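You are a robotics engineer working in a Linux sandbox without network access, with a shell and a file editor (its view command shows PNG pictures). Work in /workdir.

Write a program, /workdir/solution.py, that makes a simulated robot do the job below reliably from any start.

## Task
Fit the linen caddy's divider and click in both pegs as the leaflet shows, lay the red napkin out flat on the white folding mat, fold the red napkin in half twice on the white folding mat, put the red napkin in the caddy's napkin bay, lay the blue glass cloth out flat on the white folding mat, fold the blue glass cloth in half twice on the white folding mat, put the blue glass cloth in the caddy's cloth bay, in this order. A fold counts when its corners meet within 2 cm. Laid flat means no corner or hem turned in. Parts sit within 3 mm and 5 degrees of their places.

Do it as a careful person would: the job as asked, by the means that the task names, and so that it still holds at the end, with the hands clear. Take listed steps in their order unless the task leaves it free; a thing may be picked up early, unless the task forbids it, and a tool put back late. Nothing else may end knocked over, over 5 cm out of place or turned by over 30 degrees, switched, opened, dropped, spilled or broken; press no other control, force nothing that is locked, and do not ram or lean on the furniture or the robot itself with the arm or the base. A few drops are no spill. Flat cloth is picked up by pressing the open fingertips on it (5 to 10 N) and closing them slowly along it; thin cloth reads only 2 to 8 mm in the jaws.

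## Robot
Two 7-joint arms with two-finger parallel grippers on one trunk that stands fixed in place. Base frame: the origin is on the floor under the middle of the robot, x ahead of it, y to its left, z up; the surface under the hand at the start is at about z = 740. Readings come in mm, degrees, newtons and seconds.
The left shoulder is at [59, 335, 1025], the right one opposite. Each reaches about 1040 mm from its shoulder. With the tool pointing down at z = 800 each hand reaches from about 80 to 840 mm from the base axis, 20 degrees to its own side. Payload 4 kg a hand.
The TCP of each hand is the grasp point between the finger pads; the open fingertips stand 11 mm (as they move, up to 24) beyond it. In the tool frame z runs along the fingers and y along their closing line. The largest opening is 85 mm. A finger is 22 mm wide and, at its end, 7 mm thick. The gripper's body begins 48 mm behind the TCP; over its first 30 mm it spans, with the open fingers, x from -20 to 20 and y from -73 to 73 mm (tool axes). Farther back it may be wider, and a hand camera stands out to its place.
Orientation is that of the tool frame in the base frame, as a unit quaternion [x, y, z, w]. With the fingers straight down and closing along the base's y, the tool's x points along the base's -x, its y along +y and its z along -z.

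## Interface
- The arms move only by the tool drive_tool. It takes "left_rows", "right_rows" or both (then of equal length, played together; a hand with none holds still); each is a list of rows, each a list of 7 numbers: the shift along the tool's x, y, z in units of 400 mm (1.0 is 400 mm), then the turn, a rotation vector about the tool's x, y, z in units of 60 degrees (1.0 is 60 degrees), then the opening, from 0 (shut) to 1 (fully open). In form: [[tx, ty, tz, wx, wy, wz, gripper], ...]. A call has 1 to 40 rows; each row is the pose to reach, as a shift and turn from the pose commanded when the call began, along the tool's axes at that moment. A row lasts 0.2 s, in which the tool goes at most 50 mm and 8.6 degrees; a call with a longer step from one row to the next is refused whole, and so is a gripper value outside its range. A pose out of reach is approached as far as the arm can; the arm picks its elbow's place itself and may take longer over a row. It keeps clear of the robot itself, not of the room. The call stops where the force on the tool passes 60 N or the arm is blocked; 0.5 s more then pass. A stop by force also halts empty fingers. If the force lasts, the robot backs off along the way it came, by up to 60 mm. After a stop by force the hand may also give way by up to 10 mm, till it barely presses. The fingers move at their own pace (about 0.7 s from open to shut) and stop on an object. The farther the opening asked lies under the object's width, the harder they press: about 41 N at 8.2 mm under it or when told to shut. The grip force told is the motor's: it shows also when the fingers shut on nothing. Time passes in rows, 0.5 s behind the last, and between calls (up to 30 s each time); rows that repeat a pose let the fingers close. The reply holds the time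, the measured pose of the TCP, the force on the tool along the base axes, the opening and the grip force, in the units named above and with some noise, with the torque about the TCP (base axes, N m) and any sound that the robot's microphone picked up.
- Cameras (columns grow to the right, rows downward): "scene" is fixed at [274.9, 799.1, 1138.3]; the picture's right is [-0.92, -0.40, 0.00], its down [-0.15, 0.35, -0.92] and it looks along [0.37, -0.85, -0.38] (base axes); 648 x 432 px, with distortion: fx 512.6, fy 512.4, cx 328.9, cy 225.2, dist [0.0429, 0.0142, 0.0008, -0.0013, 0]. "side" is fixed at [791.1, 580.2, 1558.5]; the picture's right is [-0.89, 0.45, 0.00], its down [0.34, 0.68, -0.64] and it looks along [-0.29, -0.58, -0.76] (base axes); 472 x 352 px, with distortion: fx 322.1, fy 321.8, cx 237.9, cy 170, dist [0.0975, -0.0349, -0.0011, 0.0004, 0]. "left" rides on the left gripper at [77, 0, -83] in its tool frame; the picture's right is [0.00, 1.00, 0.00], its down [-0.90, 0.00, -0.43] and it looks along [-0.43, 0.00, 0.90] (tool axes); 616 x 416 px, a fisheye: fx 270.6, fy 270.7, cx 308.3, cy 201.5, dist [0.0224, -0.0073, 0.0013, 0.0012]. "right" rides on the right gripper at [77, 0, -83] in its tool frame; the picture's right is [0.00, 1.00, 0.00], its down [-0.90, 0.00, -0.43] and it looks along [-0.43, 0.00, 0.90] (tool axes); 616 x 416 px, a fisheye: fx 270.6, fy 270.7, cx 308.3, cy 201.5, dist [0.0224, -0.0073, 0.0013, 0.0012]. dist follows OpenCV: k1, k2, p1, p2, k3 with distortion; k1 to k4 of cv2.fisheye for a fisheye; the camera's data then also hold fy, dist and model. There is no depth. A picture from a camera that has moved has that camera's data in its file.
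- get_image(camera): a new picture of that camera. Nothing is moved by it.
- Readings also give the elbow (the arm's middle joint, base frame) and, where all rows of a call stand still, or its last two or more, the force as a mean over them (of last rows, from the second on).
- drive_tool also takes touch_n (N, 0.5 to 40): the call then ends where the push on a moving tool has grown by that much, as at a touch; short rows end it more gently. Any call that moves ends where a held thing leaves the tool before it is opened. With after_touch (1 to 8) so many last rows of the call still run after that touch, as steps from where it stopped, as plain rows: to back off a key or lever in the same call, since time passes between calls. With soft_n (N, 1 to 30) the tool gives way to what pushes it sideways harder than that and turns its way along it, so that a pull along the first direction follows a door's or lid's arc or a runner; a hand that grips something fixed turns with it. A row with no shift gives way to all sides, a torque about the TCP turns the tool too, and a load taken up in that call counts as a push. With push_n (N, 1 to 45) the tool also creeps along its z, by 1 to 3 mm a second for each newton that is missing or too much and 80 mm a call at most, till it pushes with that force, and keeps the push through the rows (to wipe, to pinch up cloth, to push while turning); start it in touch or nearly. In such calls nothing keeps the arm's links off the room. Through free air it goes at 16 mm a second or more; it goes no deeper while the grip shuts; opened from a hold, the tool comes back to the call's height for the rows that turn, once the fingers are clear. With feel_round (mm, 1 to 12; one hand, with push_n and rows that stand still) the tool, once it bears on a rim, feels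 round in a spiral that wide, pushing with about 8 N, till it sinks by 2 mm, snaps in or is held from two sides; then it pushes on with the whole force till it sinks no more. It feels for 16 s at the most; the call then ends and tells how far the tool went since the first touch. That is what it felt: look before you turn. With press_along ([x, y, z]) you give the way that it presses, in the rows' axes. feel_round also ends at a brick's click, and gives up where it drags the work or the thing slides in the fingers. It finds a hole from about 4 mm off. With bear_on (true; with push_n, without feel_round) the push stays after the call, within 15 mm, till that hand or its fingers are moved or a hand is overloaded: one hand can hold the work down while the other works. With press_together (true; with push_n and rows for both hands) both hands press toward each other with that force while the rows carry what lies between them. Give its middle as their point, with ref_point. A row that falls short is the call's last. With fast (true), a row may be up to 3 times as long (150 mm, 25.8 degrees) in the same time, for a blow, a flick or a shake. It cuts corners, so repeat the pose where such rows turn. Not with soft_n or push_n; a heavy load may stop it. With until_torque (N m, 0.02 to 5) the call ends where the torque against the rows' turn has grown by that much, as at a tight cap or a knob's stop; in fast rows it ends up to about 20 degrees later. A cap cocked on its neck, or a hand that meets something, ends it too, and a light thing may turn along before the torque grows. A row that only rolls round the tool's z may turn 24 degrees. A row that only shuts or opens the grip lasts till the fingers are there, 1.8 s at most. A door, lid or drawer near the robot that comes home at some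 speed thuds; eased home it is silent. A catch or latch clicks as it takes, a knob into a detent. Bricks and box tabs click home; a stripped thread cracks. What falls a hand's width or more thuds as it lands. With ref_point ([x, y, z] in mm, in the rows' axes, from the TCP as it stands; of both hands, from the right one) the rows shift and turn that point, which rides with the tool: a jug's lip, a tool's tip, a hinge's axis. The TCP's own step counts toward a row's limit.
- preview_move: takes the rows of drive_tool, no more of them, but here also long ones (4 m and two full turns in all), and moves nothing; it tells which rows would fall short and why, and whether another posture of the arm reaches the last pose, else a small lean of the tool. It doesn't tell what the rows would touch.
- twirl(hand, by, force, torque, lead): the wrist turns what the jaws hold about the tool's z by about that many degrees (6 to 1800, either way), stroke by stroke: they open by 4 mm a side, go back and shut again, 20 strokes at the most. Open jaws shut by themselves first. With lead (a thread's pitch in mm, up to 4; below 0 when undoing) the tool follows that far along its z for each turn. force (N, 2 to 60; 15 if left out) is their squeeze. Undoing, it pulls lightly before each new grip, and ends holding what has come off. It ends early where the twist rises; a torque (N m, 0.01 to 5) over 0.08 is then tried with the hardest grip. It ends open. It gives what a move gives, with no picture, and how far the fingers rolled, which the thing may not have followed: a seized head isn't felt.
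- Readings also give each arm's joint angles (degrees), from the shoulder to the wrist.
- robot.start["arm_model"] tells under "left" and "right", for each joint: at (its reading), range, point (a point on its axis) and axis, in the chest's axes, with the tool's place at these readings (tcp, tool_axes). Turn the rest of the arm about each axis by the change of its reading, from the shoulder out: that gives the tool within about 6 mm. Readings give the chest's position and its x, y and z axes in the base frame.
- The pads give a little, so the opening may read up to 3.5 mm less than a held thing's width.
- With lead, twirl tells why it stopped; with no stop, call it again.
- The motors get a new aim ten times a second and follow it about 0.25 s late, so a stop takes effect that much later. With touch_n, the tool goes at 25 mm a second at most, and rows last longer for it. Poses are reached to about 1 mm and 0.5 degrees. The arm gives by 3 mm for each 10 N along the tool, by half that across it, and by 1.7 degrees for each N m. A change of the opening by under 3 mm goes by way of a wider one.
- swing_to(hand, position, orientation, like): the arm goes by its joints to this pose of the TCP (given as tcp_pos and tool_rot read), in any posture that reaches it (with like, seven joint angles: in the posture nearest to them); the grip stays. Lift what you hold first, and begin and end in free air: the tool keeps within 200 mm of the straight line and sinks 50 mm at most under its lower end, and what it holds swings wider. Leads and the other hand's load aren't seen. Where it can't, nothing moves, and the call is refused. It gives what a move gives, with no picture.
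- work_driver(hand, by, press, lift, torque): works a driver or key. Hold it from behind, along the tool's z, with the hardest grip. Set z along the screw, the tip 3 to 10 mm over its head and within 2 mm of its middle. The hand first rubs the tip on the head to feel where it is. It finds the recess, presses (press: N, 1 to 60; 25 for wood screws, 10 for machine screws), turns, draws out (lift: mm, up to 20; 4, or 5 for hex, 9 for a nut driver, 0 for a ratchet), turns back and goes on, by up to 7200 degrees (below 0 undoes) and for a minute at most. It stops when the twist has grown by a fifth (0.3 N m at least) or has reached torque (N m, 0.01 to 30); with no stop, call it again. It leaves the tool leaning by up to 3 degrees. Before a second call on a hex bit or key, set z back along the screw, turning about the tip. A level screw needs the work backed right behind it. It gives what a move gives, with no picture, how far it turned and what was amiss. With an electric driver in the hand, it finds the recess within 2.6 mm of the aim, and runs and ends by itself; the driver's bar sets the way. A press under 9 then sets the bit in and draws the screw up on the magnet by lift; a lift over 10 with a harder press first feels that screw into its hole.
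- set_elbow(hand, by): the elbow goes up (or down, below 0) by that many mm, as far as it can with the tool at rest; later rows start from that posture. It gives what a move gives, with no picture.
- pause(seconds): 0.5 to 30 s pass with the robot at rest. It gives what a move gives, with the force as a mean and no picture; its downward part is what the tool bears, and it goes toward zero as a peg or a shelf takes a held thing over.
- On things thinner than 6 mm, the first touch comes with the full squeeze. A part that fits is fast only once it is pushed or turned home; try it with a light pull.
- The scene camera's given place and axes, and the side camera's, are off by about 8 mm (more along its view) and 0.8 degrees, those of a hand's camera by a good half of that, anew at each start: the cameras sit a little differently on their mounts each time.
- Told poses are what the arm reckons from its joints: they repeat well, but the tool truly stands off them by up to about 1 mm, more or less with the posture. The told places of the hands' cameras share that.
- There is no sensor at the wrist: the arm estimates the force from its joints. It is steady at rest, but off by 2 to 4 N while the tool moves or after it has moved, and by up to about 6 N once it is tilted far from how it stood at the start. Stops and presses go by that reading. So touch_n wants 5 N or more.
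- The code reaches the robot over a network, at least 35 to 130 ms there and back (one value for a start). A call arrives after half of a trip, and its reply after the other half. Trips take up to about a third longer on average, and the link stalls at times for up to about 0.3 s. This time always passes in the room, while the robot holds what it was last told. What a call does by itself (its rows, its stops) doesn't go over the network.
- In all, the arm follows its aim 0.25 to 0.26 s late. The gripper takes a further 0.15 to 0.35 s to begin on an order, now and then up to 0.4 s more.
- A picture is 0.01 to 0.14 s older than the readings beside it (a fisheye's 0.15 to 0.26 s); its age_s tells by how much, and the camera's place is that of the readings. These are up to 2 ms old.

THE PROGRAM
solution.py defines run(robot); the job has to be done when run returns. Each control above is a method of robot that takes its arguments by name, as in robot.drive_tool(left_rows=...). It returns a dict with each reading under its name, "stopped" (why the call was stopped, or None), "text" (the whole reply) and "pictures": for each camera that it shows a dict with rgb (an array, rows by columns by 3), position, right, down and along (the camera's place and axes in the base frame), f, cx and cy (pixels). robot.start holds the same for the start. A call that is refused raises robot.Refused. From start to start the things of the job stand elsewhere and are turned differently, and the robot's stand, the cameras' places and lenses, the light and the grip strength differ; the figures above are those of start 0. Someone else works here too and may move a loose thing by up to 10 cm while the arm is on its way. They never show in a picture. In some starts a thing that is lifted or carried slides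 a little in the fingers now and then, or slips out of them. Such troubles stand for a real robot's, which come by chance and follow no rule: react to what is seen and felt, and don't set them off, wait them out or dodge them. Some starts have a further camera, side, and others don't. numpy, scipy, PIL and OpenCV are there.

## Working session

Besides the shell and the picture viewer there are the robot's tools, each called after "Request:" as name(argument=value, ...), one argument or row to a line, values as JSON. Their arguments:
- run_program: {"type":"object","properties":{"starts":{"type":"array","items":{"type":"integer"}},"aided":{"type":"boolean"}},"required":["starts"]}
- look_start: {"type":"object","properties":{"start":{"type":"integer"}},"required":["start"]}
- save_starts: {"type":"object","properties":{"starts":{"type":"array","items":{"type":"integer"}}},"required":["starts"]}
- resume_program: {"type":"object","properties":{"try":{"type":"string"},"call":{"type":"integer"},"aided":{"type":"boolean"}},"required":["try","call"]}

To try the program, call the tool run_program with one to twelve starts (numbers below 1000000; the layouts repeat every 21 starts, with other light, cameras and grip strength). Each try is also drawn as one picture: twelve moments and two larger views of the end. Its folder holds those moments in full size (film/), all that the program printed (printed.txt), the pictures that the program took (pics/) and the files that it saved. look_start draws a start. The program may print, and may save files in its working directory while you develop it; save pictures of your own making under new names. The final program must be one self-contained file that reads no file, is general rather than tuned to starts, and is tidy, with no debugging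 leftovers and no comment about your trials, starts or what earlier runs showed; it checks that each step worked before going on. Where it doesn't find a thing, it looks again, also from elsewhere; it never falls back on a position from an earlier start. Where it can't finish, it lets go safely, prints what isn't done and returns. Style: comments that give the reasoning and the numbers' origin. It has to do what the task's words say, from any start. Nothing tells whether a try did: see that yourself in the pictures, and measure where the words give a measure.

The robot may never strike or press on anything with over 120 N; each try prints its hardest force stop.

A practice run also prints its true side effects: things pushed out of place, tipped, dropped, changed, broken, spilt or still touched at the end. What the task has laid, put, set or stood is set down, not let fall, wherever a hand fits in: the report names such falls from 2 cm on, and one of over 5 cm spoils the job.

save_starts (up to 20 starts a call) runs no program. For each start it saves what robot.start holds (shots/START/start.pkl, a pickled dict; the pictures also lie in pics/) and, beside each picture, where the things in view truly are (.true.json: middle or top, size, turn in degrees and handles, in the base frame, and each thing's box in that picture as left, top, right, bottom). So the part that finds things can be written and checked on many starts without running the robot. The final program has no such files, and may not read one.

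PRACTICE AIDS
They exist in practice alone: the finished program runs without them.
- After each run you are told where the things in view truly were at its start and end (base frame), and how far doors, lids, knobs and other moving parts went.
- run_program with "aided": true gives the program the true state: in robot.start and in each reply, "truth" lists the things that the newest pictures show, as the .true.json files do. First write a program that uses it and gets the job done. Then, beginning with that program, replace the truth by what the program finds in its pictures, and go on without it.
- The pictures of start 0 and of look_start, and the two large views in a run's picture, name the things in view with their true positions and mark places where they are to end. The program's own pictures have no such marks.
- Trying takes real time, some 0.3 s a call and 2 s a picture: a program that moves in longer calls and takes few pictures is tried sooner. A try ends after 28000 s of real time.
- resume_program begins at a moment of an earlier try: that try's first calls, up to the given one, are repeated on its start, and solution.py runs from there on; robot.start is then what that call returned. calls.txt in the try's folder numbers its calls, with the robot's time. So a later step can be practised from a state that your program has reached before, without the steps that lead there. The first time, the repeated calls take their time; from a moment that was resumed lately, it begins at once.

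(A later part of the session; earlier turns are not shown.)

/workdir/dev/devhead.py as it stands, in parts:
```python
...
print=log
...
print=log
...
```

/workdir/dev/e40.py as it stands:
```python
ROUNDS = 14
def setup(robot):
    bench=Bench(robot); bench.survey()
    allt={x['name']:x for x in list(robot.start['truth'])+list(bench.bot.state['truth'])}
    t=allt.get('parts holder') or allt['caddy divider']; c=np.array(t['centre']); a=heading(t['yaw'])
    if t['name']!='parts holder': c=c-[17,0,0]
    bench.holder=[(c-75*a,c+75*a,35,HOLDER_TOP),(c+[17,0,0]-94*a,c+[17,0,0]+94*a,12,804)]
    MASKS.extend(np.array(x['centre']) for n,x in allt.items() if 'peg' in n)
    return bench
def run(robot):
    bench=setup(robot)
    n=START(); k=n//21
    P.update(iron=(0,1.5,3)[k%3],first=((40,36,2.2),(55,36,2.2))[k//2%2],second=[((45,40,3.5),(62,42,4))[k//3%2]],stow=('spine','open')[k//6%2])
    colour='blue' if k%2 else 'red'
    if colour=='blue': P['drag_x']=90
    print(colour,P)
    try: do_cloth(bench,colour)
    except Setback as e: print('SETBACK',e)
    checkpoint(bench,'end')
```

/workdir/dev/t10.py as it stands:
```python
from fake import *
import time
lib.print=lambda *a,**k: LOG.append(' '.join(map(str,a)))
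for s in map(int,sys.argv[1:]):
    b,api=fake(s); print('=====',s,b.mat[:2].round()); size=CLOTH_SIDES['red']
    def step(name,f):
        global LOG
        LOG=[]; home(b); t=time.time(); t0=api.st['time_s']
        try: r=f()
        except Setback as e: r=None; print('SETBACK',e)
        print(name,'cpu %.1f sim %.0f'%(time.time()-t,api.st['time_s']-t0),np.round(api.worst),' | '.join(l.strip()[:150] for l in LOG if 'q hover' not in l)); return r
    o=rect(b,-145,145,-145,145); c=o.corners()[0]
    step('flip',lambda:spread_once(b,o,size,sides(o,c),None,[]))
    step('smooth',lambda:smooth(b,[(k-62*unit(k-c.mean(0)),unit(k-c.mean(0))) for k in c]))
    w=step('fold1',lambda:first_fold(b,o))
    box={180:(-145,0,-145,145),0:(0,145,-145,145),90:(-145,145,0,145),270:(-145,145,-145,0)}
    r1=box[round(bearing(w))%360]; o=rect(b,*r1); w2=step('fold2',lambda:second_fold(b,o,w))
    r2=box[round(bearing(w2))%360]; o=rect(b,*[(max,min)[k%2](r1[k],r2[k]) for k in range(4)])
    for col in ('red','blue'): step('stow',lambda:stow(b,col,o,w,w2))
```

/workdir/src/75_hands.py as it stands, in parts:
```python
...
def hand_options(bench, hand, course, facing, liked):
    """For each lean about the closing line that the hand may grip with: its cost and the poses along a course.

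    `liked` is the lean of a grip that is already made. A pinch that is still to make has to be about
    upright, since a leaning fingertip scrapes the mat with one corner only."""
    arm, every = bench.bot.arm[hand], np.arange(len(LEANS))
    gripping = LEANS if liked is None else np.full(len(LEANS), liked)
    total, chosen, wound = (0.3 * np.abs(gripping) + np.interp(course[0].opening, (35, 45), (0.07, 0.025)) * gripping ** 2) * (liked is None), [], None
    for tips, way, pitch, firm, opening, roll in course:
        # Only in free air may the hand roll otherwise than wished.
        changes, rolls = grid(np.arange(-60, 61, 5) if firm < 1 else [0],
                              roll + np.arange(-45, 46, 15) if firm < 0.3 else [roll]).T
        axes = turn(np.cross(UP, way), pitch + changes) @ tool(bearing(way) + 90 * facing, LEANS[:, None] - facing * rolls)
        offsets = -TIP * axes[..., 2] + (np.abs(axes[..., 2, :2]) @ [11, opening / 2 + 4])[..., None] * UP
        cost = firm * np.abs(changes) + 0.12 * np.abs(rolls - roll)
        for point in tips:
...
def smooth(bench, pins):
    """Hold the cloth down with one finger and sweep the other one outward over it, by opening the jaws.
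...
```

```bash
cd /workdir; python3 - <<'EOF'
p='src/75_hands.py'; s=open(p).read()
s=s.replace("(0.3 * np.abs(gripping) + np.interp(course[0].opening, (35, 45), (0.07, 0.025)) * gripping ** 2)","(0.4 * np.abs(gripping) + np.interp(course[0].opening, (40, 50), (0.15, 0.03)) * gripping ** 2)")
open(p,'w').write(s)
L=[2,3,8,13,20,18,3,8,13,20,6,13]
print([21*(48+i)+l for i,l in enumerate(L)])
EOF
dev/mk.sh dev/e40.py; cd dev; python3 t10.py 2 13 2>&1 | cut -c1-260
```

```text
[1010, 1032, 1058, 1084, 1112, 1131, 1137, 1163, 1189, 1217, 1224, 1252]
===== 2 [497. -35.]
MOVE pair 0.90 cost 27
flip cpu 2.6 sim 26 [ 7. 39.] pinched [('l', 'W32', 'lean0', 2.0), ('r', 'W32', 'lean0', 2.0)] | lay: held 12 [14.9 14.9] beyond True cost 19 flip True
smooth cpu 0.1 sim 20 [  9. 117.] smoothed -22 [('l', 'lean0', 'z4.0', 70.0, [0.0, 0.0, 0.0]), ('r', 'lean0', 'z4.0', 70.0, [0.0, 0.0, 0.0])] | smoothed -23 [('l', 'lean0', 'z4.0', 70.0, [0.0, 0.0, 0.0]), ('r', 'lean0', 'z4.0', 70.0, [0.0, 0.0, 0.0])]
MOVE fold
fold1 cpu 5.0 sim 19 [-8. 53.] fold options [(27.0, 'rl', -180), (84.0, 'lr', 90), (114.0, 'rl', 90), (92.0, 'lr', -90), (53.0, 'rl', -90), (42.0, 'lr', 0)] | pinched [('r', 'W38', 'lean-3', 2.0), ('l', 'W38', 'lean0', 2.0)]
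MOVE fold
fold2 cpu 1.7 sim 23 [ 26. 215.] fold options [(16.0, 'l', -90), (18.0, 'r', -90), (3.0, 'l', 90), (4.0, 'r', 90)] | pinched [('l', 'W42', 'lean0', 2.0)]
MOVE stow
stow cpu 2.2 sim 26 [ 11. 338.] stow options [(6.0, 0), (21.0, 90), (19.0, 180), (27.0, -90)] -90 | pinched [('l', 'W46', 'lean0', 2.0)]
MOVE stow
stow cpu 2.1 sim 26 [ 24. 338.] stow options [(18.0, 0), (19.0, 90), (4.0, 180), (25.0, -90)] -90 | pinched [('l', 'W46', 'lean0', 2.0)]
===== 13 [ 448. -135.]
MOVE pair 0.90 cost 39
   slack -19 right 10 28 [ 314.  -80. 1003.] 7 [14. -1.] ['spread_once:1668', 'spread:1543', 'go:382'] [ 55.   4.   0. 112.  14.  57. -54.]
flip cpu 2.6 sim 27 [-19.  71.] pinched [('l', 'W32', 'lean0', 2.0), ('r', 'W32', 'lean0', 2.0)] | lay: held 12 [14.9 14.9] beyond True cost 28 flip True
smooth cpu 0.1 sim 20 [ 15. 120.] smoothed -13 [('l', 'lean0', 'z4.0', 70.0, [0.0, 0.0, 0.0]), ('r', 'lean-11', 'z4.0', 70.0, [0.0, 0.0, 0.0])] | smoothed -23 [('l', 'lean0', 'z4.0', 70.0, [0.0, 0.0, 0.0]), ('r', 'lean0', 'z4.0', 70.0, [0.0, 0.0, 0.0])]
MOVE fold
fold1 cpu 5.1 sim 19 [13. 25.] fold options [(25.0, 'rl', -180), (17.0, 'lr', 90), (330.0, 'rl', 90), (inf, 'lr', -90), (35.0, 'rl', -90), (96.0, 'lr', 0)] | pinched [('l', 'W38', 'lean0', 2.0), ('r', 'W38', 'lean-3', 2.0)]
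MOVE fold
fold2 cpu 1.7 sim 21 [  7. 234.] fold options [(2.0, 'l', 180), (4.0, 'r', 180), (2.0, 'l', 0), (5.0, 'r', 0)] | pinched [('l', 'W42', 'lean0', 2.0)]
MOVE stow
stow cpu 2.2 sim 25 [  7. 245.] stow options [(3.0, 0), (5.0, 90), (29.0, 180), (36.0, -90)] 0 | pinched [('l', 'W46', 'lean0', 2.0)]
MOVE stow
stow cpu 2.2 sim 25 [  7. 245.] stow options [(15.0, 0), (3.0, 90), (13.0, 180), (34.0, -90)] 0 | pinched [('l', 'W46', 'lean0', 2.0)]
```

Request:
run_program(
  starts=[1010,1032,1058,1084,1112,1131,1137,1163,1189,1217,1224,1252],
  aided=true,
)

```text
start 1010: the program ran to its end; ended at 402 s after 160 calls; force stops 0; side effects: none; picture: runs/049_start1010/film.png
truly, at the start (base frame, mm): caddy divider middle [738.0, -37.0, 779.0], turned -89.0 degrees; red marker peg middle [790.0, 111.0, 754.0], turned -141.0 degrees; blue marker peg middle [710.0, 88.0, 754.0], turned 102.0 degrees; red napkin middle [448.0, -328.0, 759.0], its own corners [[470.0, -340.0, 741.0], [372.0, -248.0, 741.0], [367.0, -292.0, 741.0], [442.0, -377.0, 741.0]], 25% lying open; white folding mat top [497.0, -35.0, 742.0], turned 90.0 degrees; caddy's napkin bay top [439.0, 253.0, 744.0], turned 90.0 degrees; blue glass cloth middle [591.0, -462.0, 762.0], its own corners [[521.0, -461.0, 743.0], [560.0, -524.0, 741.0], [642.0, -514.0, 741.0], [577.0, -440.0, 741.0]], 23% lying open; caddy's cloth bay top [635.0, 253.0, 744.0], turned 90.0 degrees; linen caddy middle [537.0, 265.0, 760.0], turned 0.0 degrees; parts holder middle [721.0, -37.0, 754.0], turned -89.0 degrees
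truly, at the end (base frame, mm): caddy divider middle [738.0, -37.0, 779.0], turned -89.0 degrees; red marker peg middle [790.0, 111.0, 754.0], turned -141.0 degrees; blue marker peg middle [710.0, 88.0, 754.0], turned 102.0 degrees; red napkin middle [436.0, 267.0, 753.0], its own corners [[346.0, 187.0, 746.0], [385.0, 234.0, 756.0], [378.0, 238.0, 748.0], [400.0, 176.0, 763.0]], 26% lying open; white folding mat top [497.0, -35.0, 742.0], turned 90.0 degrees; caddy's napkin bay top [439.0, 253.0, 744.0], turned 90.0 degrees; blue glass cloth middle [591.0, -462.0, 762.0], its own corners [[521.0, -461.0, 743.0], [560.0, -524.0, 741.0], [642.0, -514.0, 741.0], [577.0, -440.0, 741.0]], 23% lying open; caddy's cloth bay top [635.0, 253.0, 744.0], turned 90.0 degrees; linen caddy middle [537.0, 266.0, 760.0], turned 0.0 degrees; descaler carton middle [439.0, 540.0, 749.0], turned -4.0 degrees; test strip case middle [564.0, 545.0, 748.0], turned 5.0 degrees
truly, parts that move: brown mailer right inner wall turns from 90 (shut) to 0 (open) degrees: 0 at the start, 0 to 0 on the way, 0 at the end; brown mailer right wall top turns from 90 (shut) to 0 (open) degrees: 0 at the start, 0 to 0 on the way, 0 at the end; brown mailer right outer wall turns from 90 (shut) to 0 (open) degrees: -0 at the start, -0 to -0 on the way, -0 at the end; brown mailer right back ear turns from 90 (shut) to 0 (open) degrees: 0 at the start, 0 to 0 on the way, 0 at the end; brown mailer right front ear turns from 90 (shut) to 0 (open) degrees: -0 at the start, -0 to -0 on the way, -0 at the end

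start 1032: the program ran to its end; ended at 318 s after 124 calls; force stops 0; side effects: none; picture: runs/049_start1032/film.png
truly, at the start (base frame, mm): caddy divider middle [685.0, -76.0, 779.0], turned -94.0 degrees; red marker peg middle [747.0, -62.0, 754.0], turned 161.0 degrees; blue marker peg middle [669.0, 115.0, 754.0], turned 66.0 degrees; red napkin middle [398.0, -328.0, 759.0], its own corners [[420.0, -340.0, 741.0], [323.0, -248.0, 741.0], [317.0, -292.0, 741.0], [392.0, -376.0, 741.0]], 25% lying open; white folding mat top [448.0, -35.0, 742.0], turned 90.0 degrees; caddy's napkin bay top [389.0, 253.0, 744.0], turned 90.0 degrees; blue glass cloth middle [541.0, -462.0, 762.0], its own corners [[471.0, -461.0, 743.0], [511.0, -524.0, 741.0], [593.0, -514.0, 741.0], [527.0, -440.0, 741.0]], 23% lying open; caddy's cloth bay top [585.0, 253.0, 744.0], turned 90.0 degrees; linen caddy middle [487.0, 266.0, 760.0], turned 0.0 degrees
truly, at the end (base frame, mm): caddy divider middle [685.0, -76.0, 779.0], turned -94.0 degrees; red marker peg middle [747.0, -62.0, 754.0], turned 161.0 degrees; blue marker peg middle [669.0, 115.0, 754.0], turned 66.0 degrees; red napkin middle [398.0, -328.0, 759.0], its own corners [[420.0, -340.0, 741.0], [323.0, -248.0, 741.0], [317.0, -292.0, 741.0], [392.0, -376.0, 741.0]], 25% lying open; white folding mat top [448.0, -35.0, 742.0], turned 90.0 degrees; caddy's napkin bay top [389.0, 253.0, 744.0], turned 90.0 degrees; blue glass cloth middle [585.0, 242.0, 752.0], its own corners [[514.0, 187.0, 745.0], [541.0, 166.0, 764.0], [514.0, 170.0, 760.0], [515.0, 191.0, 756.0]], 26% lying open; caddy's cloth bay top [585.0, 253.0, 744.0], turned 90.0 degrees; linen caddy middle [487.0, 266.0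, 760.0], turned 0.0 degrees; test strip case middle [514.0, 545.0, 748.0], turned 5.0 degrees; descaler carton middle [389.0, 540.0, 749.0], turned -4.0 degrees
truly, parts that move: brown mailer right inner wall turns from 90 (shut) to 0 (open) degrees: 0 at the start, 0 to 0 on the way, 0 at the end; brown mailer right wall top turns from 90 (shut) to 0 (open) degrees: 0 at the start, 0 to 0 on the way, 0 at the end; brown mailer right outer wall turns from 90 (shut) to 0 (open) degrees: -0 at the start, -0 to -0 on the way, -0 at the end; brown mailer right back ear turns from 90 (shut) to 0 (open) degrees: 0 at the start, 0 to 0 on the way, 0 at the end; brown mailer right lid wing turns from 90 (shut) to 0 (open) degrees: 0 at the start, 0 to 0 on the way, 0 at the end; brown mailer right front ear turns from 90 (shut) to 0 (open) degrees: -0 at the start, -0 to -0 on the way, -0 at the end

start 1058: the program ran to its end; ended at 344 s after 156 calls; force stops 0; side effects: none; picture: runs/049_start1058/film.png
truly, at the start (base frame, mm): caddy divider middle [718.0, -96.0, 779.0], turned -89.0 degrees; red marker peg middle [721.0, -231.0, 754.0], turned 170.0 degrees; blue marker peg middle [798.0, -93.0, 754.0], turned -102.0 degrees; red napkin middle [448.0, -378.0, 759.0], its own corners [[470.0, -390.0, 741.0], [373.0, -298.0, 741.0], [367.0, -342.0, 741.0], [442.0, -426.0, 741.0]], 25% lying open; white folding mat top [498.0, -85.0, 742.0], turned 90.0 degrees; caddy's napkin bay top [439.0, 203.0, 744.0], turned 90.0 degrees; blue glass cloth middle [591.0, -512.0, 762.0], its own corners [[521.0, -511.0, 743.0], [561.0, -574.0, 741.0], [643.0, -564.0, 741.0], [577.0, -490.0, 741.0]], 23% lying open; caddy's cloth bay top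 [635.0, 203.0, 744.0], turned 90.0 degrees; linen caddy middle [537.0, 216.0, 760.0], turned 0.0 degrees; parts holder middle [701.0, -97.0, 754.0], turned -89.0 degrees; leaflet middle [940.0, 2.0, 873.0], turned -91.0 degrees
truly, at the end (base frame, mm): caddy divider middle [718.0, -96.0, 779.0], turned -89.0 degrees; red marker peg middle [721.0, -231.0, 754.0], turned 170.0 degrees; blue marker peg middle [798.0, -93.0, 754.0], turned -102.0 degrees; red napkin middle [511.0, -99.0, 744.0], its own corners [[363.0, -256.0, 744.0], [647.0, -234.0, 752.0], [654.0, 55.0, 743.0], [369.0, 26.0, 745.0]], 97% lying open; white folding mat top [498.0, -85.0, 742.0], turned 90.0 degrees; caddy's napkin bay top [439.0, 203.0, 744.0], turned 90.0 degrees; blue glass cloth middle [591.0, -512.0, 762.0], its own corners [[521.0, -511.0, 743.0], [561.0, -574.0, 741.0], [643.0, -564.0, 741.0], [577.0, -490.0, 741.0]], 23% lying open; caddy's cloth bay top [635.0, 203.0, 744.0], turned 90.0 degrees; descaler carton middle [439.0, 490.0, 749.0], turned -4.0 degrees; brown mailer right inner wall middle [462.0, 602.0, 741.0], turned to 0.0 degrees (shut 90.0, open 0.0); test strip case middle [564.0, 495.0, 748.0], turned 5.0 degrees; brown mailer right wall top middle [462.0, 639.0, 741.0], turned to 0.0 degrees (shut 90.0, open 0.0); brown mailer right outer wall middle [462.0, 677.0, 741.0], turned to -0.0 degrees (shut 90.0, open 0.0); brown mailer right back ear middle [549.0, 691.0, 741.0], turned to 0.0 degrees (shut 90.0, open 0.0); brown mailer right front ear middle [375.0, 691.0, 741.0], turned to -0.0 degrees (shut 90.0, open 0.0); brown mailer right lid wing middle [637.0, 698.0, 741.0], turned to 0.0 degrees (shut 90.0, open 0.0)
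truly, parts that move: brown mailer right inner wall turns from 90 (shut) to 0 (open) degrees: 0 at the start, 0 to 0 on the way, 0 at the end; brown mailer right wall top turns from 90 (shut) to 0 (open) degrees: 0 at the start, 0 to 0 on the way, 0 at the end; brown mailer right outer wall turns from 90 (shut) to 0 (open) degrees: -0 at the start, -0 to -0 on the way, -0 at the end; brown mailer right back ear turns from 90 (shut) to 0 (open) degrees: 0 at the start, 0 to 0 on the way, 0 at the end; brown mailer right front ear turns from 90 (shut) to 0 (open) degrees: -0 at the start, -0 to -0 on the way, -0 at the end; brown mailer right lid wing turns from 90 (shut) to 0 (open) degrees: 0 at the start, 0 to 0 on the way, 0 at the end

start 1084: the program ran to its end; ended at 319 s after 122 calls; force stops 0; side effects: none; picture: runs/049_start1084/film.png
truly, at the start (base frame, mm): caddy divider middle [687.0, -114.0, 779.0], turned -94.0 degrees; red marker peg middle [701.0, -278.0, 754.0], turned -161.0 degrees; blue marker peg middle [740.0, -220.0, 754.0], turned 172.0 degrees; red napkin middle [398.0, -428.0, 759.0], its own corners [[420.0, -440.0, 741.0], [322.0, -348.0, 741.0], [317.0, -392.0, 741.0], [392.0, -477.0, 741.0]], 25% lying open; white folding mat top [447.0, -135.0, 742.0], turned 90.0 degrees; caddy's napkin bay top [389.0, 153.0, 744.0], turned 90.0 degrees; blue glass cloth middle [541.0, -562.0, 762.0], its own corners [[471.0, -561.0, 743.0], [510.0, -624.0, 741.0], [592.0, -614.0, 741.0], [527.0, -540.0, 741.0]], 23% lying open; caddy's cloth bay top [585.0, 153.0, 744.0], turned 90.0 degrees; linen caddy middle [487.0, 165.0, 760.0], turned 0.0 degrees; parts holder middle [670.0, -113.0, 754.0], turned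 -94.0 degrees
truly, at the end (base frame, mm): caddy divider middle [687.0, -114.0, 779.0], turned -94.0 degrees; red marker peg middle [701.0, -278.0, 754.0], turned -161.0 degrees; blue marker peg middle [740.0, -220.0, 754.0], turned 172.0 degrees; red napkin middle [398.0, -428.0, 759.0], its own corners [[420.0, -440.0, 741.0], [321.0, -349.0, 741.0], [317.0, -392.0, 741.0], [392.0, -477.0, 741.0]], 26% lying open; white folding mat top [447.0, -135.0, 742.0], turned 90.0 degrees; caddy's napkin bay top [389.0, 153.0, 744.0], turned 90.0 degrees; blue glass cloth middle [592.0, 151.0, 752.0], its own corners [[674.0, 217.0, 760.0], [658.0, 230.0, 757.0], [649.0, 206.0, 745.0], [659.0, 206.0, 754.0]], 27% lying open; caddy's cloth bay top [585.0, 153.0, 744.0], turned 90.0 degrees; linen caddy middle [487.0, 165.0, 760.0], turned 0.0 degrees; test strip case middle [514.0, 445.0, 748.0], turned 5.0 degrees; descaler carton middle [389.0, 440.0, 749.0], turned -4.0 degrees; parts holder middle [670.0, -113.0, 754.0], turned -94.0 degrees
truly, parts that move: brown mailer right inner wall turns from 90 (shut) to 0 (open) degrees: 0 at the start, 0 to 0 on the way, 0 at the end; brown mailer right wall top turns from 90 (shut) to 0 (open) degrees: 0 at the start, 0 to 0 on the way, 0 at the end; brown mailer right outer wall turns from 90 (shut) to 0 (open) degrees: -0 at the start, -0 to -0 on the way, -0 at the end; brown mailer right back ear turns from 90 (shut) to 0 (open) degrees: 0 at the start, 0 to 0 on the way, 0 at the end; brown mailer right lid wing turns from 90 (shut) to 0 (open) degrees: 0 at the start, 0 to 0 on the way, 0 at the end; brown mailer right front ear turns from 90 (shut) to 0 (open) degrees: -0 at the start, -0 to -0 on the way, -0 at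 the end

start 1112: the program ran to its end; ended at 307 s after 123 calls; force stops 0; side effects: none; picture: runs/049_start1112/film.png
truly, at the start (base frame, mm): caddy divider middle [718.0, -83.0, 779.0], turned -90.0 degrees; red marker peg middle [772.0, -58.0, 754.0], turned -129.0 degrees; blue marker peg middle [729.0, -262.0, 754.0], turned -54.0 degrees; red napkin middle [448.0, -428.0, 759.0], its own corners [[470.0, -440.0, 741.0], [373.0, -348.0, 741.0], [367.0, -392.0, 741.0], [442.0, -476.0, 741.0]], 25% lying open; white folding mat top [498.0, -135.0, 742.0], turned 90.0 degrees; caddy's napkin bay top [439.0, 153.0, 744.0], turned 90.0 degrees; blue glass cloth middle [591.0, -562.0, 762.0], its own corners [[521.0, -561.0, 743.0], [561.0, -624.0, 741.0], [643.0, -614.0, 741.0], [577.0, -540.0, 741.0]], 23% lying open; caddy's cloth bay top [635.0, 153.0, 744.0], turned 90.0 degrees; brown mailer right inner wall middle [462.0, 552.0, 741.0], turned to 0.0 degrees (shut 90.0, open 0.0); descaler carton middle [439.0, 440.0, 749.0], turned -4.0 degrees; test strip case middle [564.0, 445.0, 748.0], turned 5.0 degrees; brown mailer right wall top middle [462.0, 589.0, 741.0], turned to 0.0 degrees (shut 90.0, open 0.0); brown mailer right outer wall middle [462.0, 627.0, 741.0], turned to -0.0 degrees (shut 90.0, open 0.0); brown mailer right back ear middle [549.0, 641.0, 741.0], turned to 0.0 degrees (shut 90.0, open 0.0); brown mailer right front ear middle [375.0, 641.0, 741.0], turned to -0.0 degrees (shut 90.0, open 0.0); brown mailer right lid wing middle [637.0, 648.0, 741.0], turned to 0.0 degrees (shut 90.0, open 0.0)
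truly, at the end (base frame, mm): caddy divider middle [718.0, -83.0, 779.0], turned -90.0 degrees; red marker peg middle [772.0, -58.0, 754.0], turned -129.0 degrees; blue marker peg middle [729.0, -262.0, 754.0], turned -54.0 degrees; red napkin middle [390.0, 174.0, 766.0], its own corners [[468.0, 92.0, 749.0], [299.0, 181.0, 769.0], [324.0, 90.0, 741.0], [329.0, 118.0, 791.0]], 29% lying open; white folding mat top [498.0, -135.0, 742.0], turned 90.0 degrees; caddy's napkin bay top [439.0, 153.0, 744.0], turned 90.0 degrees; blue glass cloth middle [591.0, -562.0, 762.0], its own corners [[521.0, -561.0, 743.0], [561.0, -624.0, 741.0], [643.0, -614.0, 741.0], [577.0, -540.0, 741.0]], 23% lying open; caddy's cloth bay top [635.0, 153.0, 744.0], turned 90.0 degrees; linen caddy middle [537.0, 166.0, 760.0], turned 0.0 degrees; descaler carton middle [439.0, 440.0, 749.0], turned -4.0 degrees; test strip case middle [564.0, 445.0, 748.0], turned 5.0 degrees
truly, parts that move: brown mailer right inner wall turns from 90 (shut) to 0 (open) degrees: 0 at the start, 0 to 0 on the way, 0 at the end; brown mailer right wall top turns from 90 (shut) to 0 (open) degrees: 0 at the start, 0 to 0 on the way, 0 at the end; brown mailer right outer wall turns from 90 (shut) to 0 (open) degrees: -0 at the start, -0 to -0 on the way, -0 at the end; brown mailer right back ear turns from 90 (shut) to 0 (open) degrees: 0 at the start, 0 to 0 on the way, 0 at the end; brown mailer right front ear turns from 90 (shut) to 0 (open) degrees: -0 at the start, -0 to -0 on the way, -0 at the end; brown mailer right lid wing turns from 90 (shut) to 0 (open) degrees: 0 at the start, 0 to 0 on the way, 0 at the end

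start 1131: the program ran to its end; ended at 320 s after 120 calls; force stops 0; side effects: none; picture: runs/049_start1131/film.png
truly, at the start (base frame, mm): caddy divider middle [725.0, -35.0, 779.0], turned -90.0 degrees; red marker peg middle [755.0, -163.0, 754.0], turned 36.0 degrees; blue marker peg middle [746.0, 119.0, 754.0], turned -7.0 degrees; red napkin middle [448.0, -328.0, 759.0], its own corners [[470.0, -340.0, 741.0], [373.0, -248.0, 741.0], [367.0, -292.0, 741.0], [442.0, -376.0, 741.0]], 25% lying open; white folding mat top [498.0, -35.0, 742.0], turned 90.0 degrees; caddy's napkin bay top [439.0, 253.0, 744.0], turned 90.0 degrees; blue glass cloth middle [591.0, -462.0, 762.0], its own corners [[521.0, -461.0, 743.0], [561.0, -524.0, 741.0], [643.0, -514.0, 741.0], [577.0, -440.0, 741.0]], 23% lying open; caddy's cloth bay top [635.0, 253.0, 744.0], turned 90.0 degrees; descaler carton middle [439.0, 540.0, 749.0], turned -4.0 degrees; brown mailer right inner wall middle [462.0, 652.0, 741.0], turned to 0.0 degrees (shut 90.0, open 0.0); test strip case middle [564.0, 545.0, 748.0], turned 5.0 degrees; brown mailer right wall top middle [462.0, 689.0, 741.0], turned to 0.0 degrees (shut 90.0, open 0.0); brown mailer right outer wall middle [462.0, 727.0, 741.0], turned to -0.0 degrees (shut 90.0, open 0.0); brown mailer right front ear middle [375.0, 741.0, 741.0], turned to -0.0 degrees (shut 90.0, open 0.0); brown mailer right back ear middle [549.0, 741.0, 741.0], turned to 0.0 degrees (shut 90.0, open 0.0); brown mailer right lid wing middle [637.0, 748.0, 741.0], turned to 0.0 degrees (shut 90.0, open 0.0)
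truly, at the end (base frame, mm): caddy divider middle [725.0, -35.0, 779.0], turned -90.0 degrees; red marker peg middle [755.0, -163.0, 754.0], turned 36.0 degrees; blue marker peg middle [746.0, 119.0, 754.0], turned -7.0 degrees; red napkin middle [448.0, -328.0, 759.0], its own corners [[470.0, -340.0, 741.0], [373.0, -248.0, 741.0], [367.0, -292.0, 741.0], [442.0, -376.0, 741.0]], 25% lying open; white folding mat top [498.0, -35.0, 742.0], turned 90.0 degrees; caddy's napkin bay top [439.0, 253.0, 744.0], turned 90.0 degrees; blue glass cloth middle [628.0, 251.0, 753.0], its own corners [[681.0, 330.0, 756.0], [702.0, 321.0, 752.0], [680.0, 323.0, 746.0], [675.0, 314.0, 767.0]], 25% lying open; caddy's cloth bay top [635.0, 254.0, 744.0], turned 90.0 degrees; linen caddy middle [537.0, 266.0, 760.0], turned 0.0 degrees; leaflet middle [919.0, 144.0, 873.0], turned -87.0 degrees; test strip case middle [564.0, 545.0, 748.0], turned 5.0 degrees; descaler carton middle [439.0, 540.0, 749.0], turned -4.0 degrees; parts holder middle [708.0, -35.0, 754.0], turned -90.0 degrees
truly, parts that move: brown mailer right inner wall turns from 90 (shut) to 0 (open) degrees: 0 at the start, 0 to 0 on the way, 0 at the end; brown mailer right wall top turns from 90 (shut) to 0 (open) degrees: 0 at the start, 0 to 0 on the way, 0 at the end; brown mailer right outer wall turns from 90 (shut) to 0 (open) degrees: -0 at the start, -0 to -0 on the way, -0 at the end; brown mailer right front ear turns from 90 (shut) to 0 (open) degrees: -0 at the start, -0 to -0 on the way, -0 at the end; brown mailer right back ear turns from 90 (shut) to 0 (open) degrees: 0 at the start, 0 to 0 on the way, 0 at the end; brown mailer right lid wing turns from 90 (shut) to 0 (open) degrees: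 0 at the start, 0 to 0 on the way, 0 at the end

start 1137: the program ran to its end; ended at 339 s after 139 calls; force stops 0; side effects: none; picture: runs/049_start1137/film.png
truly, at the start (base frame, mm): caddy divider middle [685.0, -76.0, 779.0], turned -94.0 degrees; red marker peg middle [747.0, -62.0, 754.0], turned 161.0 degrees; blue marker peg middle [669.0, 115.0, 754.0], turned 66.0 degrees; red napkin middle [398.0, -328.0, 759.0], its own corners [[420.0, -340.0, 741.0], [323.0, -248.0, 741.0], [317.0, -292.0, 741.0], [392.0, -376.0, 741.0]], 25% lying open; white folding mat top [448.0, -35.0, 742.0], turned 90.0 degrees; caddy's napkin bay top [389.0, 253.0, 744.0], turned 90.0 degrees; blue glass cloth middle [541.0, -462.0, 762.0], its own corners [[471.0, -461.0, 743.0], [511.0, -524.0, 741.0], [593.0, -514.0, 741.0], [527.0, -440.0, 741.0]], 23% lying open; caddy's cloth bay top [585.0, 253.0, 744.0], turned 90.0 degrees; linen caddy middle [487.0, 266.0, 760.0], turned 0.0 degrees; parts holder middle [668.0, -74.0, 754.0], turned -94.0 degrees
truly, at the end (base frame, mm): caddy divider middle [685.0, -76.0, 779.0], turned -94.0 degrees; red marker peg middle [747.0, -62.0, 754.0], turned 161.0 degrees; blue marker peg middle [669.0, 115.0, 754.0], turned 66.0 degrees; red napkin middle [382.0, 211.0, 761.0], its own corners [[336.0, 318.0, 756.0], [343.0, 307.0, 744.0], [345.0, 154.0, 742.0], [317.0, 294.0, 748.0]], 27% lying open; white folding mat top [448.0, -35.0, 742.0], turned 90.0 degrees; caddy's napkin bay top [389.0, 253.0, 744.0], turned 90.0 degrees; blue glass cloth middle [541.0, -462.0, 762.0], its own corners [[471.0, -461.0, 743.0], [511.0, -524.0, 741.0], [593.0, -514.0, 741.0], [527.0, -440.0, 741.0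]], 23% lying open; caddy's cloth bay top [585.0, 253.0, 744.0], turned 90.0 degrees; linen caddy middle [487.0, 266.0, 760.0], turned 0.0 degrees; descaler carton middle [389.0, 540.0, 749.0], turned -4.0 degrees; test strip case middle [514.0, 545.0, 748.0], turned 5.0 degrees
truly, parts that move: brown mailer right inner wall turns from 90 (shut) to 0 (open) degrees: 0 at the start, 0 to 0 on the way, 0 at the end; brown mailer right wall top turns from 90 (shut) to 0 (open) degrees: 0 at the start, 0 to 0 on the way, 0 at the end; brown mailer right outer wall turns from 90 (shut) to 0 (open) degrees: -0 at the start, -0 to -0 on the way, -0 at the end; brown mailer right back ear turns from 90 (shut) to 0 (open) degrees: 0 at the start, 0 to 0 on the way, 0 at the end; brown mailer right lid wing turns from 90 (shut) to 0 (open) degrees: 0 at the start, 0 to 0 on the way, 0 at the end; brown mailer right front ear turns from 90 (shut) to 0 (open) degrees: -0 at the start, -0 to -0 on the way, -0 at the end

start 1163: the program ran to its end; ended at 460 s after 177 calls; force stops 0; side effects: none; picture: runs/049_start1163/film.png
truly, at the start (base frame, mm): caddy divider middle [718.0, -97.0, 779.0], turned -89.0 degrees; red marker peg middle [721.0, -231.0, 754.0], turned 170.0 degrees; blue marker peg middle [798.0, -93.0, 754.0], turned -102.0 degrees; red napkin middle [448.0, -378.0, 759.0], its own corners [[470.0, -390.0, 741.0], [372.0, -298.0, 741.0], [367.0, -342.0, 741.0], [442.0, -427.0, 741.0]], 25% lying open; white folding mat top [497.0, -85.0, 742.0], turned 90.0 degrees; caddy's napkin bay top [439.0, 203.0, 744.0], turned 90.0 degrees; blue glass cloth middle [591.0, -512.0, 762.0], its own corners [[521.0, -511.0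, 743.0], [560.0, -574.0, 741.0], [642.0, -564.0, 741.0], [577.0, -490.0, 741.0]], 23% lying open; caddy's cloth bay top [635.0, 203.0, 744.0], turned 90.0 degrees; linen caddy middle [537.0, 215.0, 760.0], turned 0.0 degrees; parts holder middle [701.0, -97.0, 754.0], turned -89.0 degrees
truly, at the end (base frame, mm): caddy divider middle [718.0, -105.0, 779.0], turned -90.0 degrees; red marker peg middle [721.0, -231.0, 754.0], turned 170.0 degrees; blue marker peg middle [798.0, -93.0, 754.0], turned -102.0 degrees; red napkin middle [448.0, -378.0, 759.0], its own corners [[470.0, -390.0, 741.0], [372.0, -299.0, 741.0], [367.0, -342.0, 741.0], [442.0, -427.0, 741.0]], 26% lying open; white folding mat top [497.0, -85.0, 742.0], turned 90.0 degrees; caddy's napkin bay top [440.0, 203.0, 744.0], turned 90.0 degrees; blue glass cloth middle [649.0, 119.0, 762.0], its own corners [[771.0, 147.0, 741.0], [701.0, 257.0, 755.0], [661.0, 35.0, 753.0], [588.0, -54.0, 752.0]], 42% lying open; caddy's cloth bay top [636.0, 203.0, 744.0], turned 90.0 degrees; linen caddy middle [538.0, 216.0, 760.0], turned 0.0 degrees; test strip case middle [564.0, 495.0, 748.0], turned 5.0 degrees; descaler carton middle [439.0, 490.0, 749.0], turned -4.0 degrees
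truly, parts that move: brown mailer right inner wall turns from 90 (shut) to 0 (open) degrees: 0 at the start, 0 to 0 on the way, 0 at the end; brown mailer right wall top turns from 90 (shut) to 0 (open) degrees: 0 at the start, 0 to 0 on the way, 0 at the end; brown mailer right outer wall turns from 90 (shut) to 0 (open) degrees: -0 at the start, -0 to -0 on the way, -0 at the end; brown mailer right back ear turns from 90 (shut) to 0 (open) degrees: 0 at the start, 0 to 0 on the way, 0 at the end; brown mailer right front ear turns from 90 (shut) to 0 (open) degrees: -0 at the start, -0 to -0 on the way, -0 at the end; brown mailer right lid wing turns from 90 (shut) to 0 (open) degrees: 0 at the start, 0 to 0 on the way, 0 at the end

start 1189: the program ran to its end; ended at 313 s after 119 calls; force stops 0; side effects: none; picture: runs/049_start1189/film.png
truly, at the start (base frame, mm): caddy divider middle [687.0, -114.0, 779.0], turned -94.0 degrees; red marker peg middle [701.0, -278.0, 754.0], turned -161.0 degrees; blue marker peg middle [740.0, -220.0, 754.0], turned 172.0 degrees; red napkin middle [398.0, -428.0, 759.0], its own corners [[420.0, -440.0, 741.0], [322.0, -348.0, 741.0], [317.0, -392.0, 741.0], [392.0, -477.0, 741.0]], 25% lying open; white folding mat top [447.0, -135.0, 742.0], turned 90.0 degrees; caddy's napkin bay top [389.0, 153.0, 744.0], turned 90.0 degrees; blue glass cloth middle [541.0, -562.0, 762.0], its own corners [[471.0, -561.0, 743.0], [510.0, -624.0, 741.0], [592.0, -614.0, 741.0], [527.0, -540.0, 741.0]], 23% lying open; caddy's cloth bay top [585.0, 153.0, 744.0], turned 90.0 degrees; linen caddy middle [487.0, 165.0, 760.0], turned 0.0 degrees; parts holder middle [670.0, -113.0, 754.0], turned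 -94.0 degrees
truly, at the end (base frame, mm): caddy divider middle [685.0, -118.0, 779.0], turned -93.0 degrees; red marker peg middle [701.0, -278.0, 754.0], turned -161.0 degrees; blue marker peg middle [740.0, -220.0, 754.0], turned 172.0 degrees; red napkin middle [363.0, 73.0, 751.0], its own corners [[265.0, 70.0, 746.0], [310.0, 222.0, 763.0], [302.0, -9.0, 743.0], [301.0, -15.0, 746.0]], 39% lying open; white folding mat top [447.0, -135.0, 742.0], turned 90.0 degrees; caddy's napkin bay top [423.0, 325.0, 753.0], turned 90.0 degrees; blue glass cloth middle [541.0, -562.0, 762.0], its own corners [[471.0, -561.0, 743.0], [510.0, -624.0, 741.0], [592.0, -614.0, 741.0], [527.0, -540.0, 741.0]], 23% lying open; caddy's cloth bay top [619.0, 324.0, 753.0], turned 90.0 degrees; linen caddy middle [521.0, 336.0, 771.0], turned 0.0 degrees; descaler carton middle [390.0, 440.0, 749.0], turned -4.0 degrees; test strip case middle [514.0, 445.0, 748.0], turned 5.0 degrees
truly, parts that move: brown mailer right inner wall turns from 90 (shut) to 0 (open) degrees: 0 at the start, 0 to 0 on the way, 0 at the end; brown mailer right wall top turns from 90 (shut) to 0 (open) degrees: 0 at the start, 0 to 0 on the way, 0 at the end; brown mailer right outer wall turns from 90 (shut) to 0 (open) degrees: -0 at the start, -0 to -0 on the way, -0 at the end; brown mailer right back ear turns from 90 (shut) to 0 (open) degrees: 0 at the start, 0 to 0 on the way, 0 at the end; brown mailer right lid wing turns from 90 (shut) to 0 (open) degrees: 0 at the start, 0 to 0 on the way, 0 at the end; brown mailer right front ear turns from 90 (shut) to 0 (open) degrees: -0 at the start, -0 to -0 on the way, -0 at the end

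start 1217: the program ran to its end; ended at 326 s after 133 calls; force stops 0; side effects: none; picture: runs/049_start1217/film.png
truly, at the start (base frame, mm): caddy divider middle [718.0, -83.0, 779.0], turned -90.0 degrees; red marker peg middle [772.0, -58.0, 754.0], turned -129.0 degrees; blue marker peg middle [729.0, -262.0, 754.0], turned -54.0 degrees; red napkin middle [448.0, -428.0, 759.0], its own corners [[470.0, -440.0, 741.0], [373.0, -348.0, 741.0], [367.0, -392.0, 741.0], [442.0, -476.0, 741.0]], 25% lying open; white folding mat top [498.0, -135.0, 742.0], turned 90.0 degrees; caddy's napkin bay top [439.0, 153.0, 744.0], turned 90.0 degrees; blue glass cloth middle [591.0, -562.0, 762.0], its own corners [[521.0, -561.0, 743.0], [561.0, -624.0, 741.0], [643.0, -614.0, 741.0], [577.0, -540.0, 741.0]], 23% lying open; caddy's cloth bay top [635.0, 153.0, 744.0], turned 90.0 degrees; linen caddy middle [537.0, 166.0, 760.0], turned 0.0 degrees; parts holder middle [701.0, -83.0, 754.0], turned -90.0 degrees
truly, at the end (base frame, mm): caddy divider middle [727.0, -83.0, 779.0], turned -95.0 degrees; red marker peg middle [772.0, -58.0, 754.0], turned -129.0 degrees; blue marker peg middle [729.0, -262.0, 754.0], turned -54.0 degrees; red napkin middle [448.0, -428.0, 759.0], its own corners [[470.0, -440.0, 741.0], [371.0, -349.0, 741.0], [367.0, -392.0, 741.0], [442.0, -476.0, 741.0]], 26% lying open; white folding mat top [498.0, -135.0, 742.0], turned 90.0 degrees; caddy's napkin bay top [439.0, 153.0, 744.0], turned 90.0 degrees; blue glass cloth middle [595.0, -47.0, 748.0], its own corners [[664.0, 27.0, 745.0], [667.0, 7.0, 744.0], [652.0, 31.0, 751.0], [647.0, 18.0, 751.0]], 26% lying open; caddy's cloth bay top [635.0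, 153.0, 744.0], turned 90.0 degrees; brown mailer right inner wall middle [462.0, 552.0, 741.0], turned to 0.0 degrees (shut 90.0, open 0.0); brown mailer right wall top middle [462.0, 589.0, 741.0], turned to 0.0 degrees (shut 90.0, open 0.0); descaler carton middle [439.0, 440.0, 749.0], turned -4.0 degrees; brown mailer right outer wall middle [462.0, 627.0, 741.0], turned to -0.0 degrees (shut 90.0, open 0.0); test strip case middle [564.0, 445.0, 748.0], turned 5.0 degrees; brown mailer right back ear middle [549.0, 641.0, 741.0], turned to 0.0 degrees (shut 90.0, open 0.0); brown mailer right front ear middle [375.0, 641.0, 741.0], turned to -0.0 degrees (shut 90.0, open 0.0); brown mailer right lid wing middle [637.0, 648.0, 741.0], turned to 0.0 degrees (shut 90.0, open 0.0)
truly, parts that move: brown mailer right inner wall turns from 90 (shut) to 0 (open) degrees: 0 at the start, 0 to 0 on the way, 0 at the end; brown mailer right wall top turns from 90 (shut) to 0 (open) degrees: 0 at the start, 0 to 0 on the way, 0 at the end; brown mailer right outer wall turns from 90 (shut) to 0 (open) degrees: -0 at the start, -0 to -0 on the way, -0 at the end; brown mailer right back ear turns from 90 (shut) to 0 (open) degrees: 0 at the start, 0 to 0 on the way, 0 at the end; brown mailer right front ear turns from 90 (shut) to 0 (open) degrees: -0 at the start, -0 to -0 on the way, -0 at the end; brown mailer right lid wing turns from 90 (shut) to 0 (open) degrees: 0 at the start, 0 to 0 on the way, 0 at the end

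start 1224: the program ran to its end; ended at 346 s after 132 calls; force stops 0; side effects: none; picture: runs/049_start1224/film.png
truly, at the start (base frame, mm): caddy divider middle [720.0, -19.0, 779.0], turned -89.0 degrees; red marker peg middle [789.0, 12.0, 754.0], turned 161.0 degrees; blue marker peg middle [796.0, -65.0, 754.0], turned -132.0 degrees; red napkin middle [448.0, -328.0, 759.0], its own corners [[470.0, -340.0, 741.0], [373.0, -248.0, 741.0], [367.0, -292.0, 741.0], [442.0, -376.0, 741.0]], 25% lying open; white folding mat top [498.0, -35.0, 742.0], turned 90.0 degrees; caddy's napkin bay top [439.0, 253.0, 744.0], turned 90.0 degrees; blue glass cloth middle [591.0, -462.0, 762.0], its own corners [[521.0, -461.0, 743.0], [561.0, -524.0, 741.0], [643.0, -514.0, 741.0], [577.0, -440.0, 741.0]], 23% lying open; caddy's cloth bay top [635.0, 253.0, 744.0], turned 90.0 degrees; linen caddy middle [537.0, 266.0, 760.0], turned 0.0 degrees; parts holder middle [703.0, -19.0, 754.0], turned -89.0 degrees
truly, at the end (base frame, mm): caddy divider middle [717.0, -20.0, 779.0], turned -90.0 degrees; red marker peg middle [789.0, 12.0, 754.0], turned 161.0 degrees; blue marker peg middle [796.0, -65.0, 754.0], turned -132.0 degrees; red napkin middle [407.0, 258.0, 762.0], its own corners [[364.0, 175.0, 755.0], [447.0, 244.0, 748.0], [462.0, 259.0, 745.0], [431.0, 316.0, 745.0]], 23% lying open; white folding mat top [498.0, -35.0, 742.0], turned 90.0 degrees; caddy's napkin bay top [439.0, 253.0, 744.0], turned 90.0 degrees; blue glass cloth middle [591.0, -462.0, 762.0], its own corners [[521.0, -461.0, 743.0], [561.0, -524.0, 741.0], [643.0, -514.0, 741.0], [577.0, -440.0, 741.0]], 23% lying open; caddy's cloth bay top [635.0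, 253.0, 744.0], turned 90.0 degrees; linen caddy middle [537.0, 266.0, 760.0], turned 0.0 degrees; descaler carton middle [439.0, 540.0, 749.0], turned -4.0 degrees; test strip case middle [564.0, 545.0, 748.0], turned 5.0 degrees
truly, parts that move: brown mailer right inner wall turns from 90 (shut) to 0 (open) degrees: 0 at the start, 0 to 0 on the way, 0 at the end; brown mailer right wall top turns from 90 (shut) to 0 (open) degrees: 0 at the start, 0 to 0 on the way, 0 at the end; brown mailer right outer wall turns from 90 (shut) to 0 (open) degrees: -0 at the start, -0 to -0 on the way, -0 at the end; brown mailer right back ear turns from 90 (shut) to 0 (open) degrees: 0 at the start, 0 to 0 on the way, 0 at the end; brown mailer right front ear turns from 90 (shut) to 0 (open) degrees: -0 at the start, -0 to -0 on the way, -0 at the end

start 1252: the program ran to its end; ended at 445 s after 184 calls; force stops 0; side effects: none; picture: runs/049_start1252/film.png
truly, at the start (base frame, mm): caddy divider middle [687.0, -114.0, 779.0], turned -94.0 degrees; red marker peg middle [701.0, -278.0, 754.0], turned -161.0 degrees; blue marker peg middle [740.0, -220.0, 754.0], turned 172.0 degrees; red napkin middle [398.0, -428.0, 759.0], its own corners [[420.0, -440.0, 741.0], [322.0, -348.0, 741.0], [317.0, -392.0, 741.0], [392.0, -477.0, 741.0]], 25% lying open; white folding mat top [447.0, -135.0, 742.0], turned 90.0 degrees; caddy's napkin bay top [389.0, 153.0, 744.0], turned 90.0 degrees; blue glass cloth middle [541.0, -562.0, 762.0], its own corners [[471.0, -561.0, 743.0], [510.0, -624.0, 741.0], [592.0, -614.0, 741.0], [527.0, -540.0, 741.0]], 23% lying open; caddy's cloth bay top [585.0, 153.0, 744.0], turned 90.0 degrees;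 linen caddy middle [487.0, 165.0, 760.0], turned 0.0 degrees; parts holder middle [670.0, -113.0, 754.0], turned -94.0 degrees
truly, at the end (base frame, mm): caddy divider middle [687.0, -114.0, 779.0], turned -94.0 degrees; red marker peg middle [701.0, -278.0, 754.0], turned -161.0 degrees; blue marker peg middle [740.0, -220.0, 754.0], turned 172.0 degrees; red napkin middle [399.0, -428.0, 759.0], its own corners [[420.0, -440.0, 741.0], [321.0, -349.0, 741.0], [317.0, -392.0, 741.0], [392.0, -477.0, 741.0]], 26% lying open; white folding mat top [447.0, -135.0, 742.0], turned 90.0 degrees; caddy's napkin bay top [390.0, 153.0, 744.0], turned 90.0 degrees; blue glass cloth middle [560.0, -180.0, 747.0], its own corners [[625.0, -242.0, 741.0], [635.0, -256.0, 741.0], [641.0, -229.0, 758.0], [624.0, -248.0, 755.0]], 27% lying open; caddy's cloth bay top [586.0, 153.0, 744.0], turned 90.0 degrees; brown mailer right inner wall middle [412.0, 552.0, 741.0], turned to 0.0 degrees (shut 90.0, open 0.0); test strip case middle [514.0, 445.0, 748.0], turned 5.0 degrees; brown mailer right wall top middle [412.0, 589.0, 741.0], turned to 0.0 degrees (shut 90.0, open 0.0); descaler carton middle [389.0, 440.0, 749.0], turned -4.0 degrees; brown mailer right outer wall middle [412.0, 627.0, 741.0], turned to -0.0 degrees (shut 90.0, open 0.0); brown mailer right back ear middle [499.0, 641.0, 741.0], turned to 0.0 degrees (shut 90.0, open 0.0); brown mailer right lid wing middle [587.0, 647.0, 741.0], turned to 0.0 degrees (shut 90.0, open 0.0); brown mailer right front ear middle [325.0, 641.0, 741.0], turned to -0.0 degrees (shut 90.0, open 0.0)
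truly, parts that move: brown mailer right inner wall turns from 90 (shut) to 0 (open) degrees: 0 at the start, 0 to 0 on the way, 0 at the end; brown mailer right wall top turns from 90 (shut) to 0 (open) degrees: 0 at the start, 0 to 0 on the way, 0 at the end; brown mailer right outer wall turns from 90 (shut) to 0 (open) degrees: -0 at the start, -0 to -0 on the way, -0 at the end; brown mailer right back ear turns from 90 (shut) to 0 (open) degrees: 0 at the start, 0 to 0 on the way, 0 at the end; brown mailer right lid wing turns from 90 (shut) to 0 (open) degrees: 0 at the start, 0 to 0 on the way, 0 at the end; brown mailer right front ear turns from 90 (shut) to 0 (open) degrees: -0 at the start, -0 to -0 on the way, -0 at the end
```

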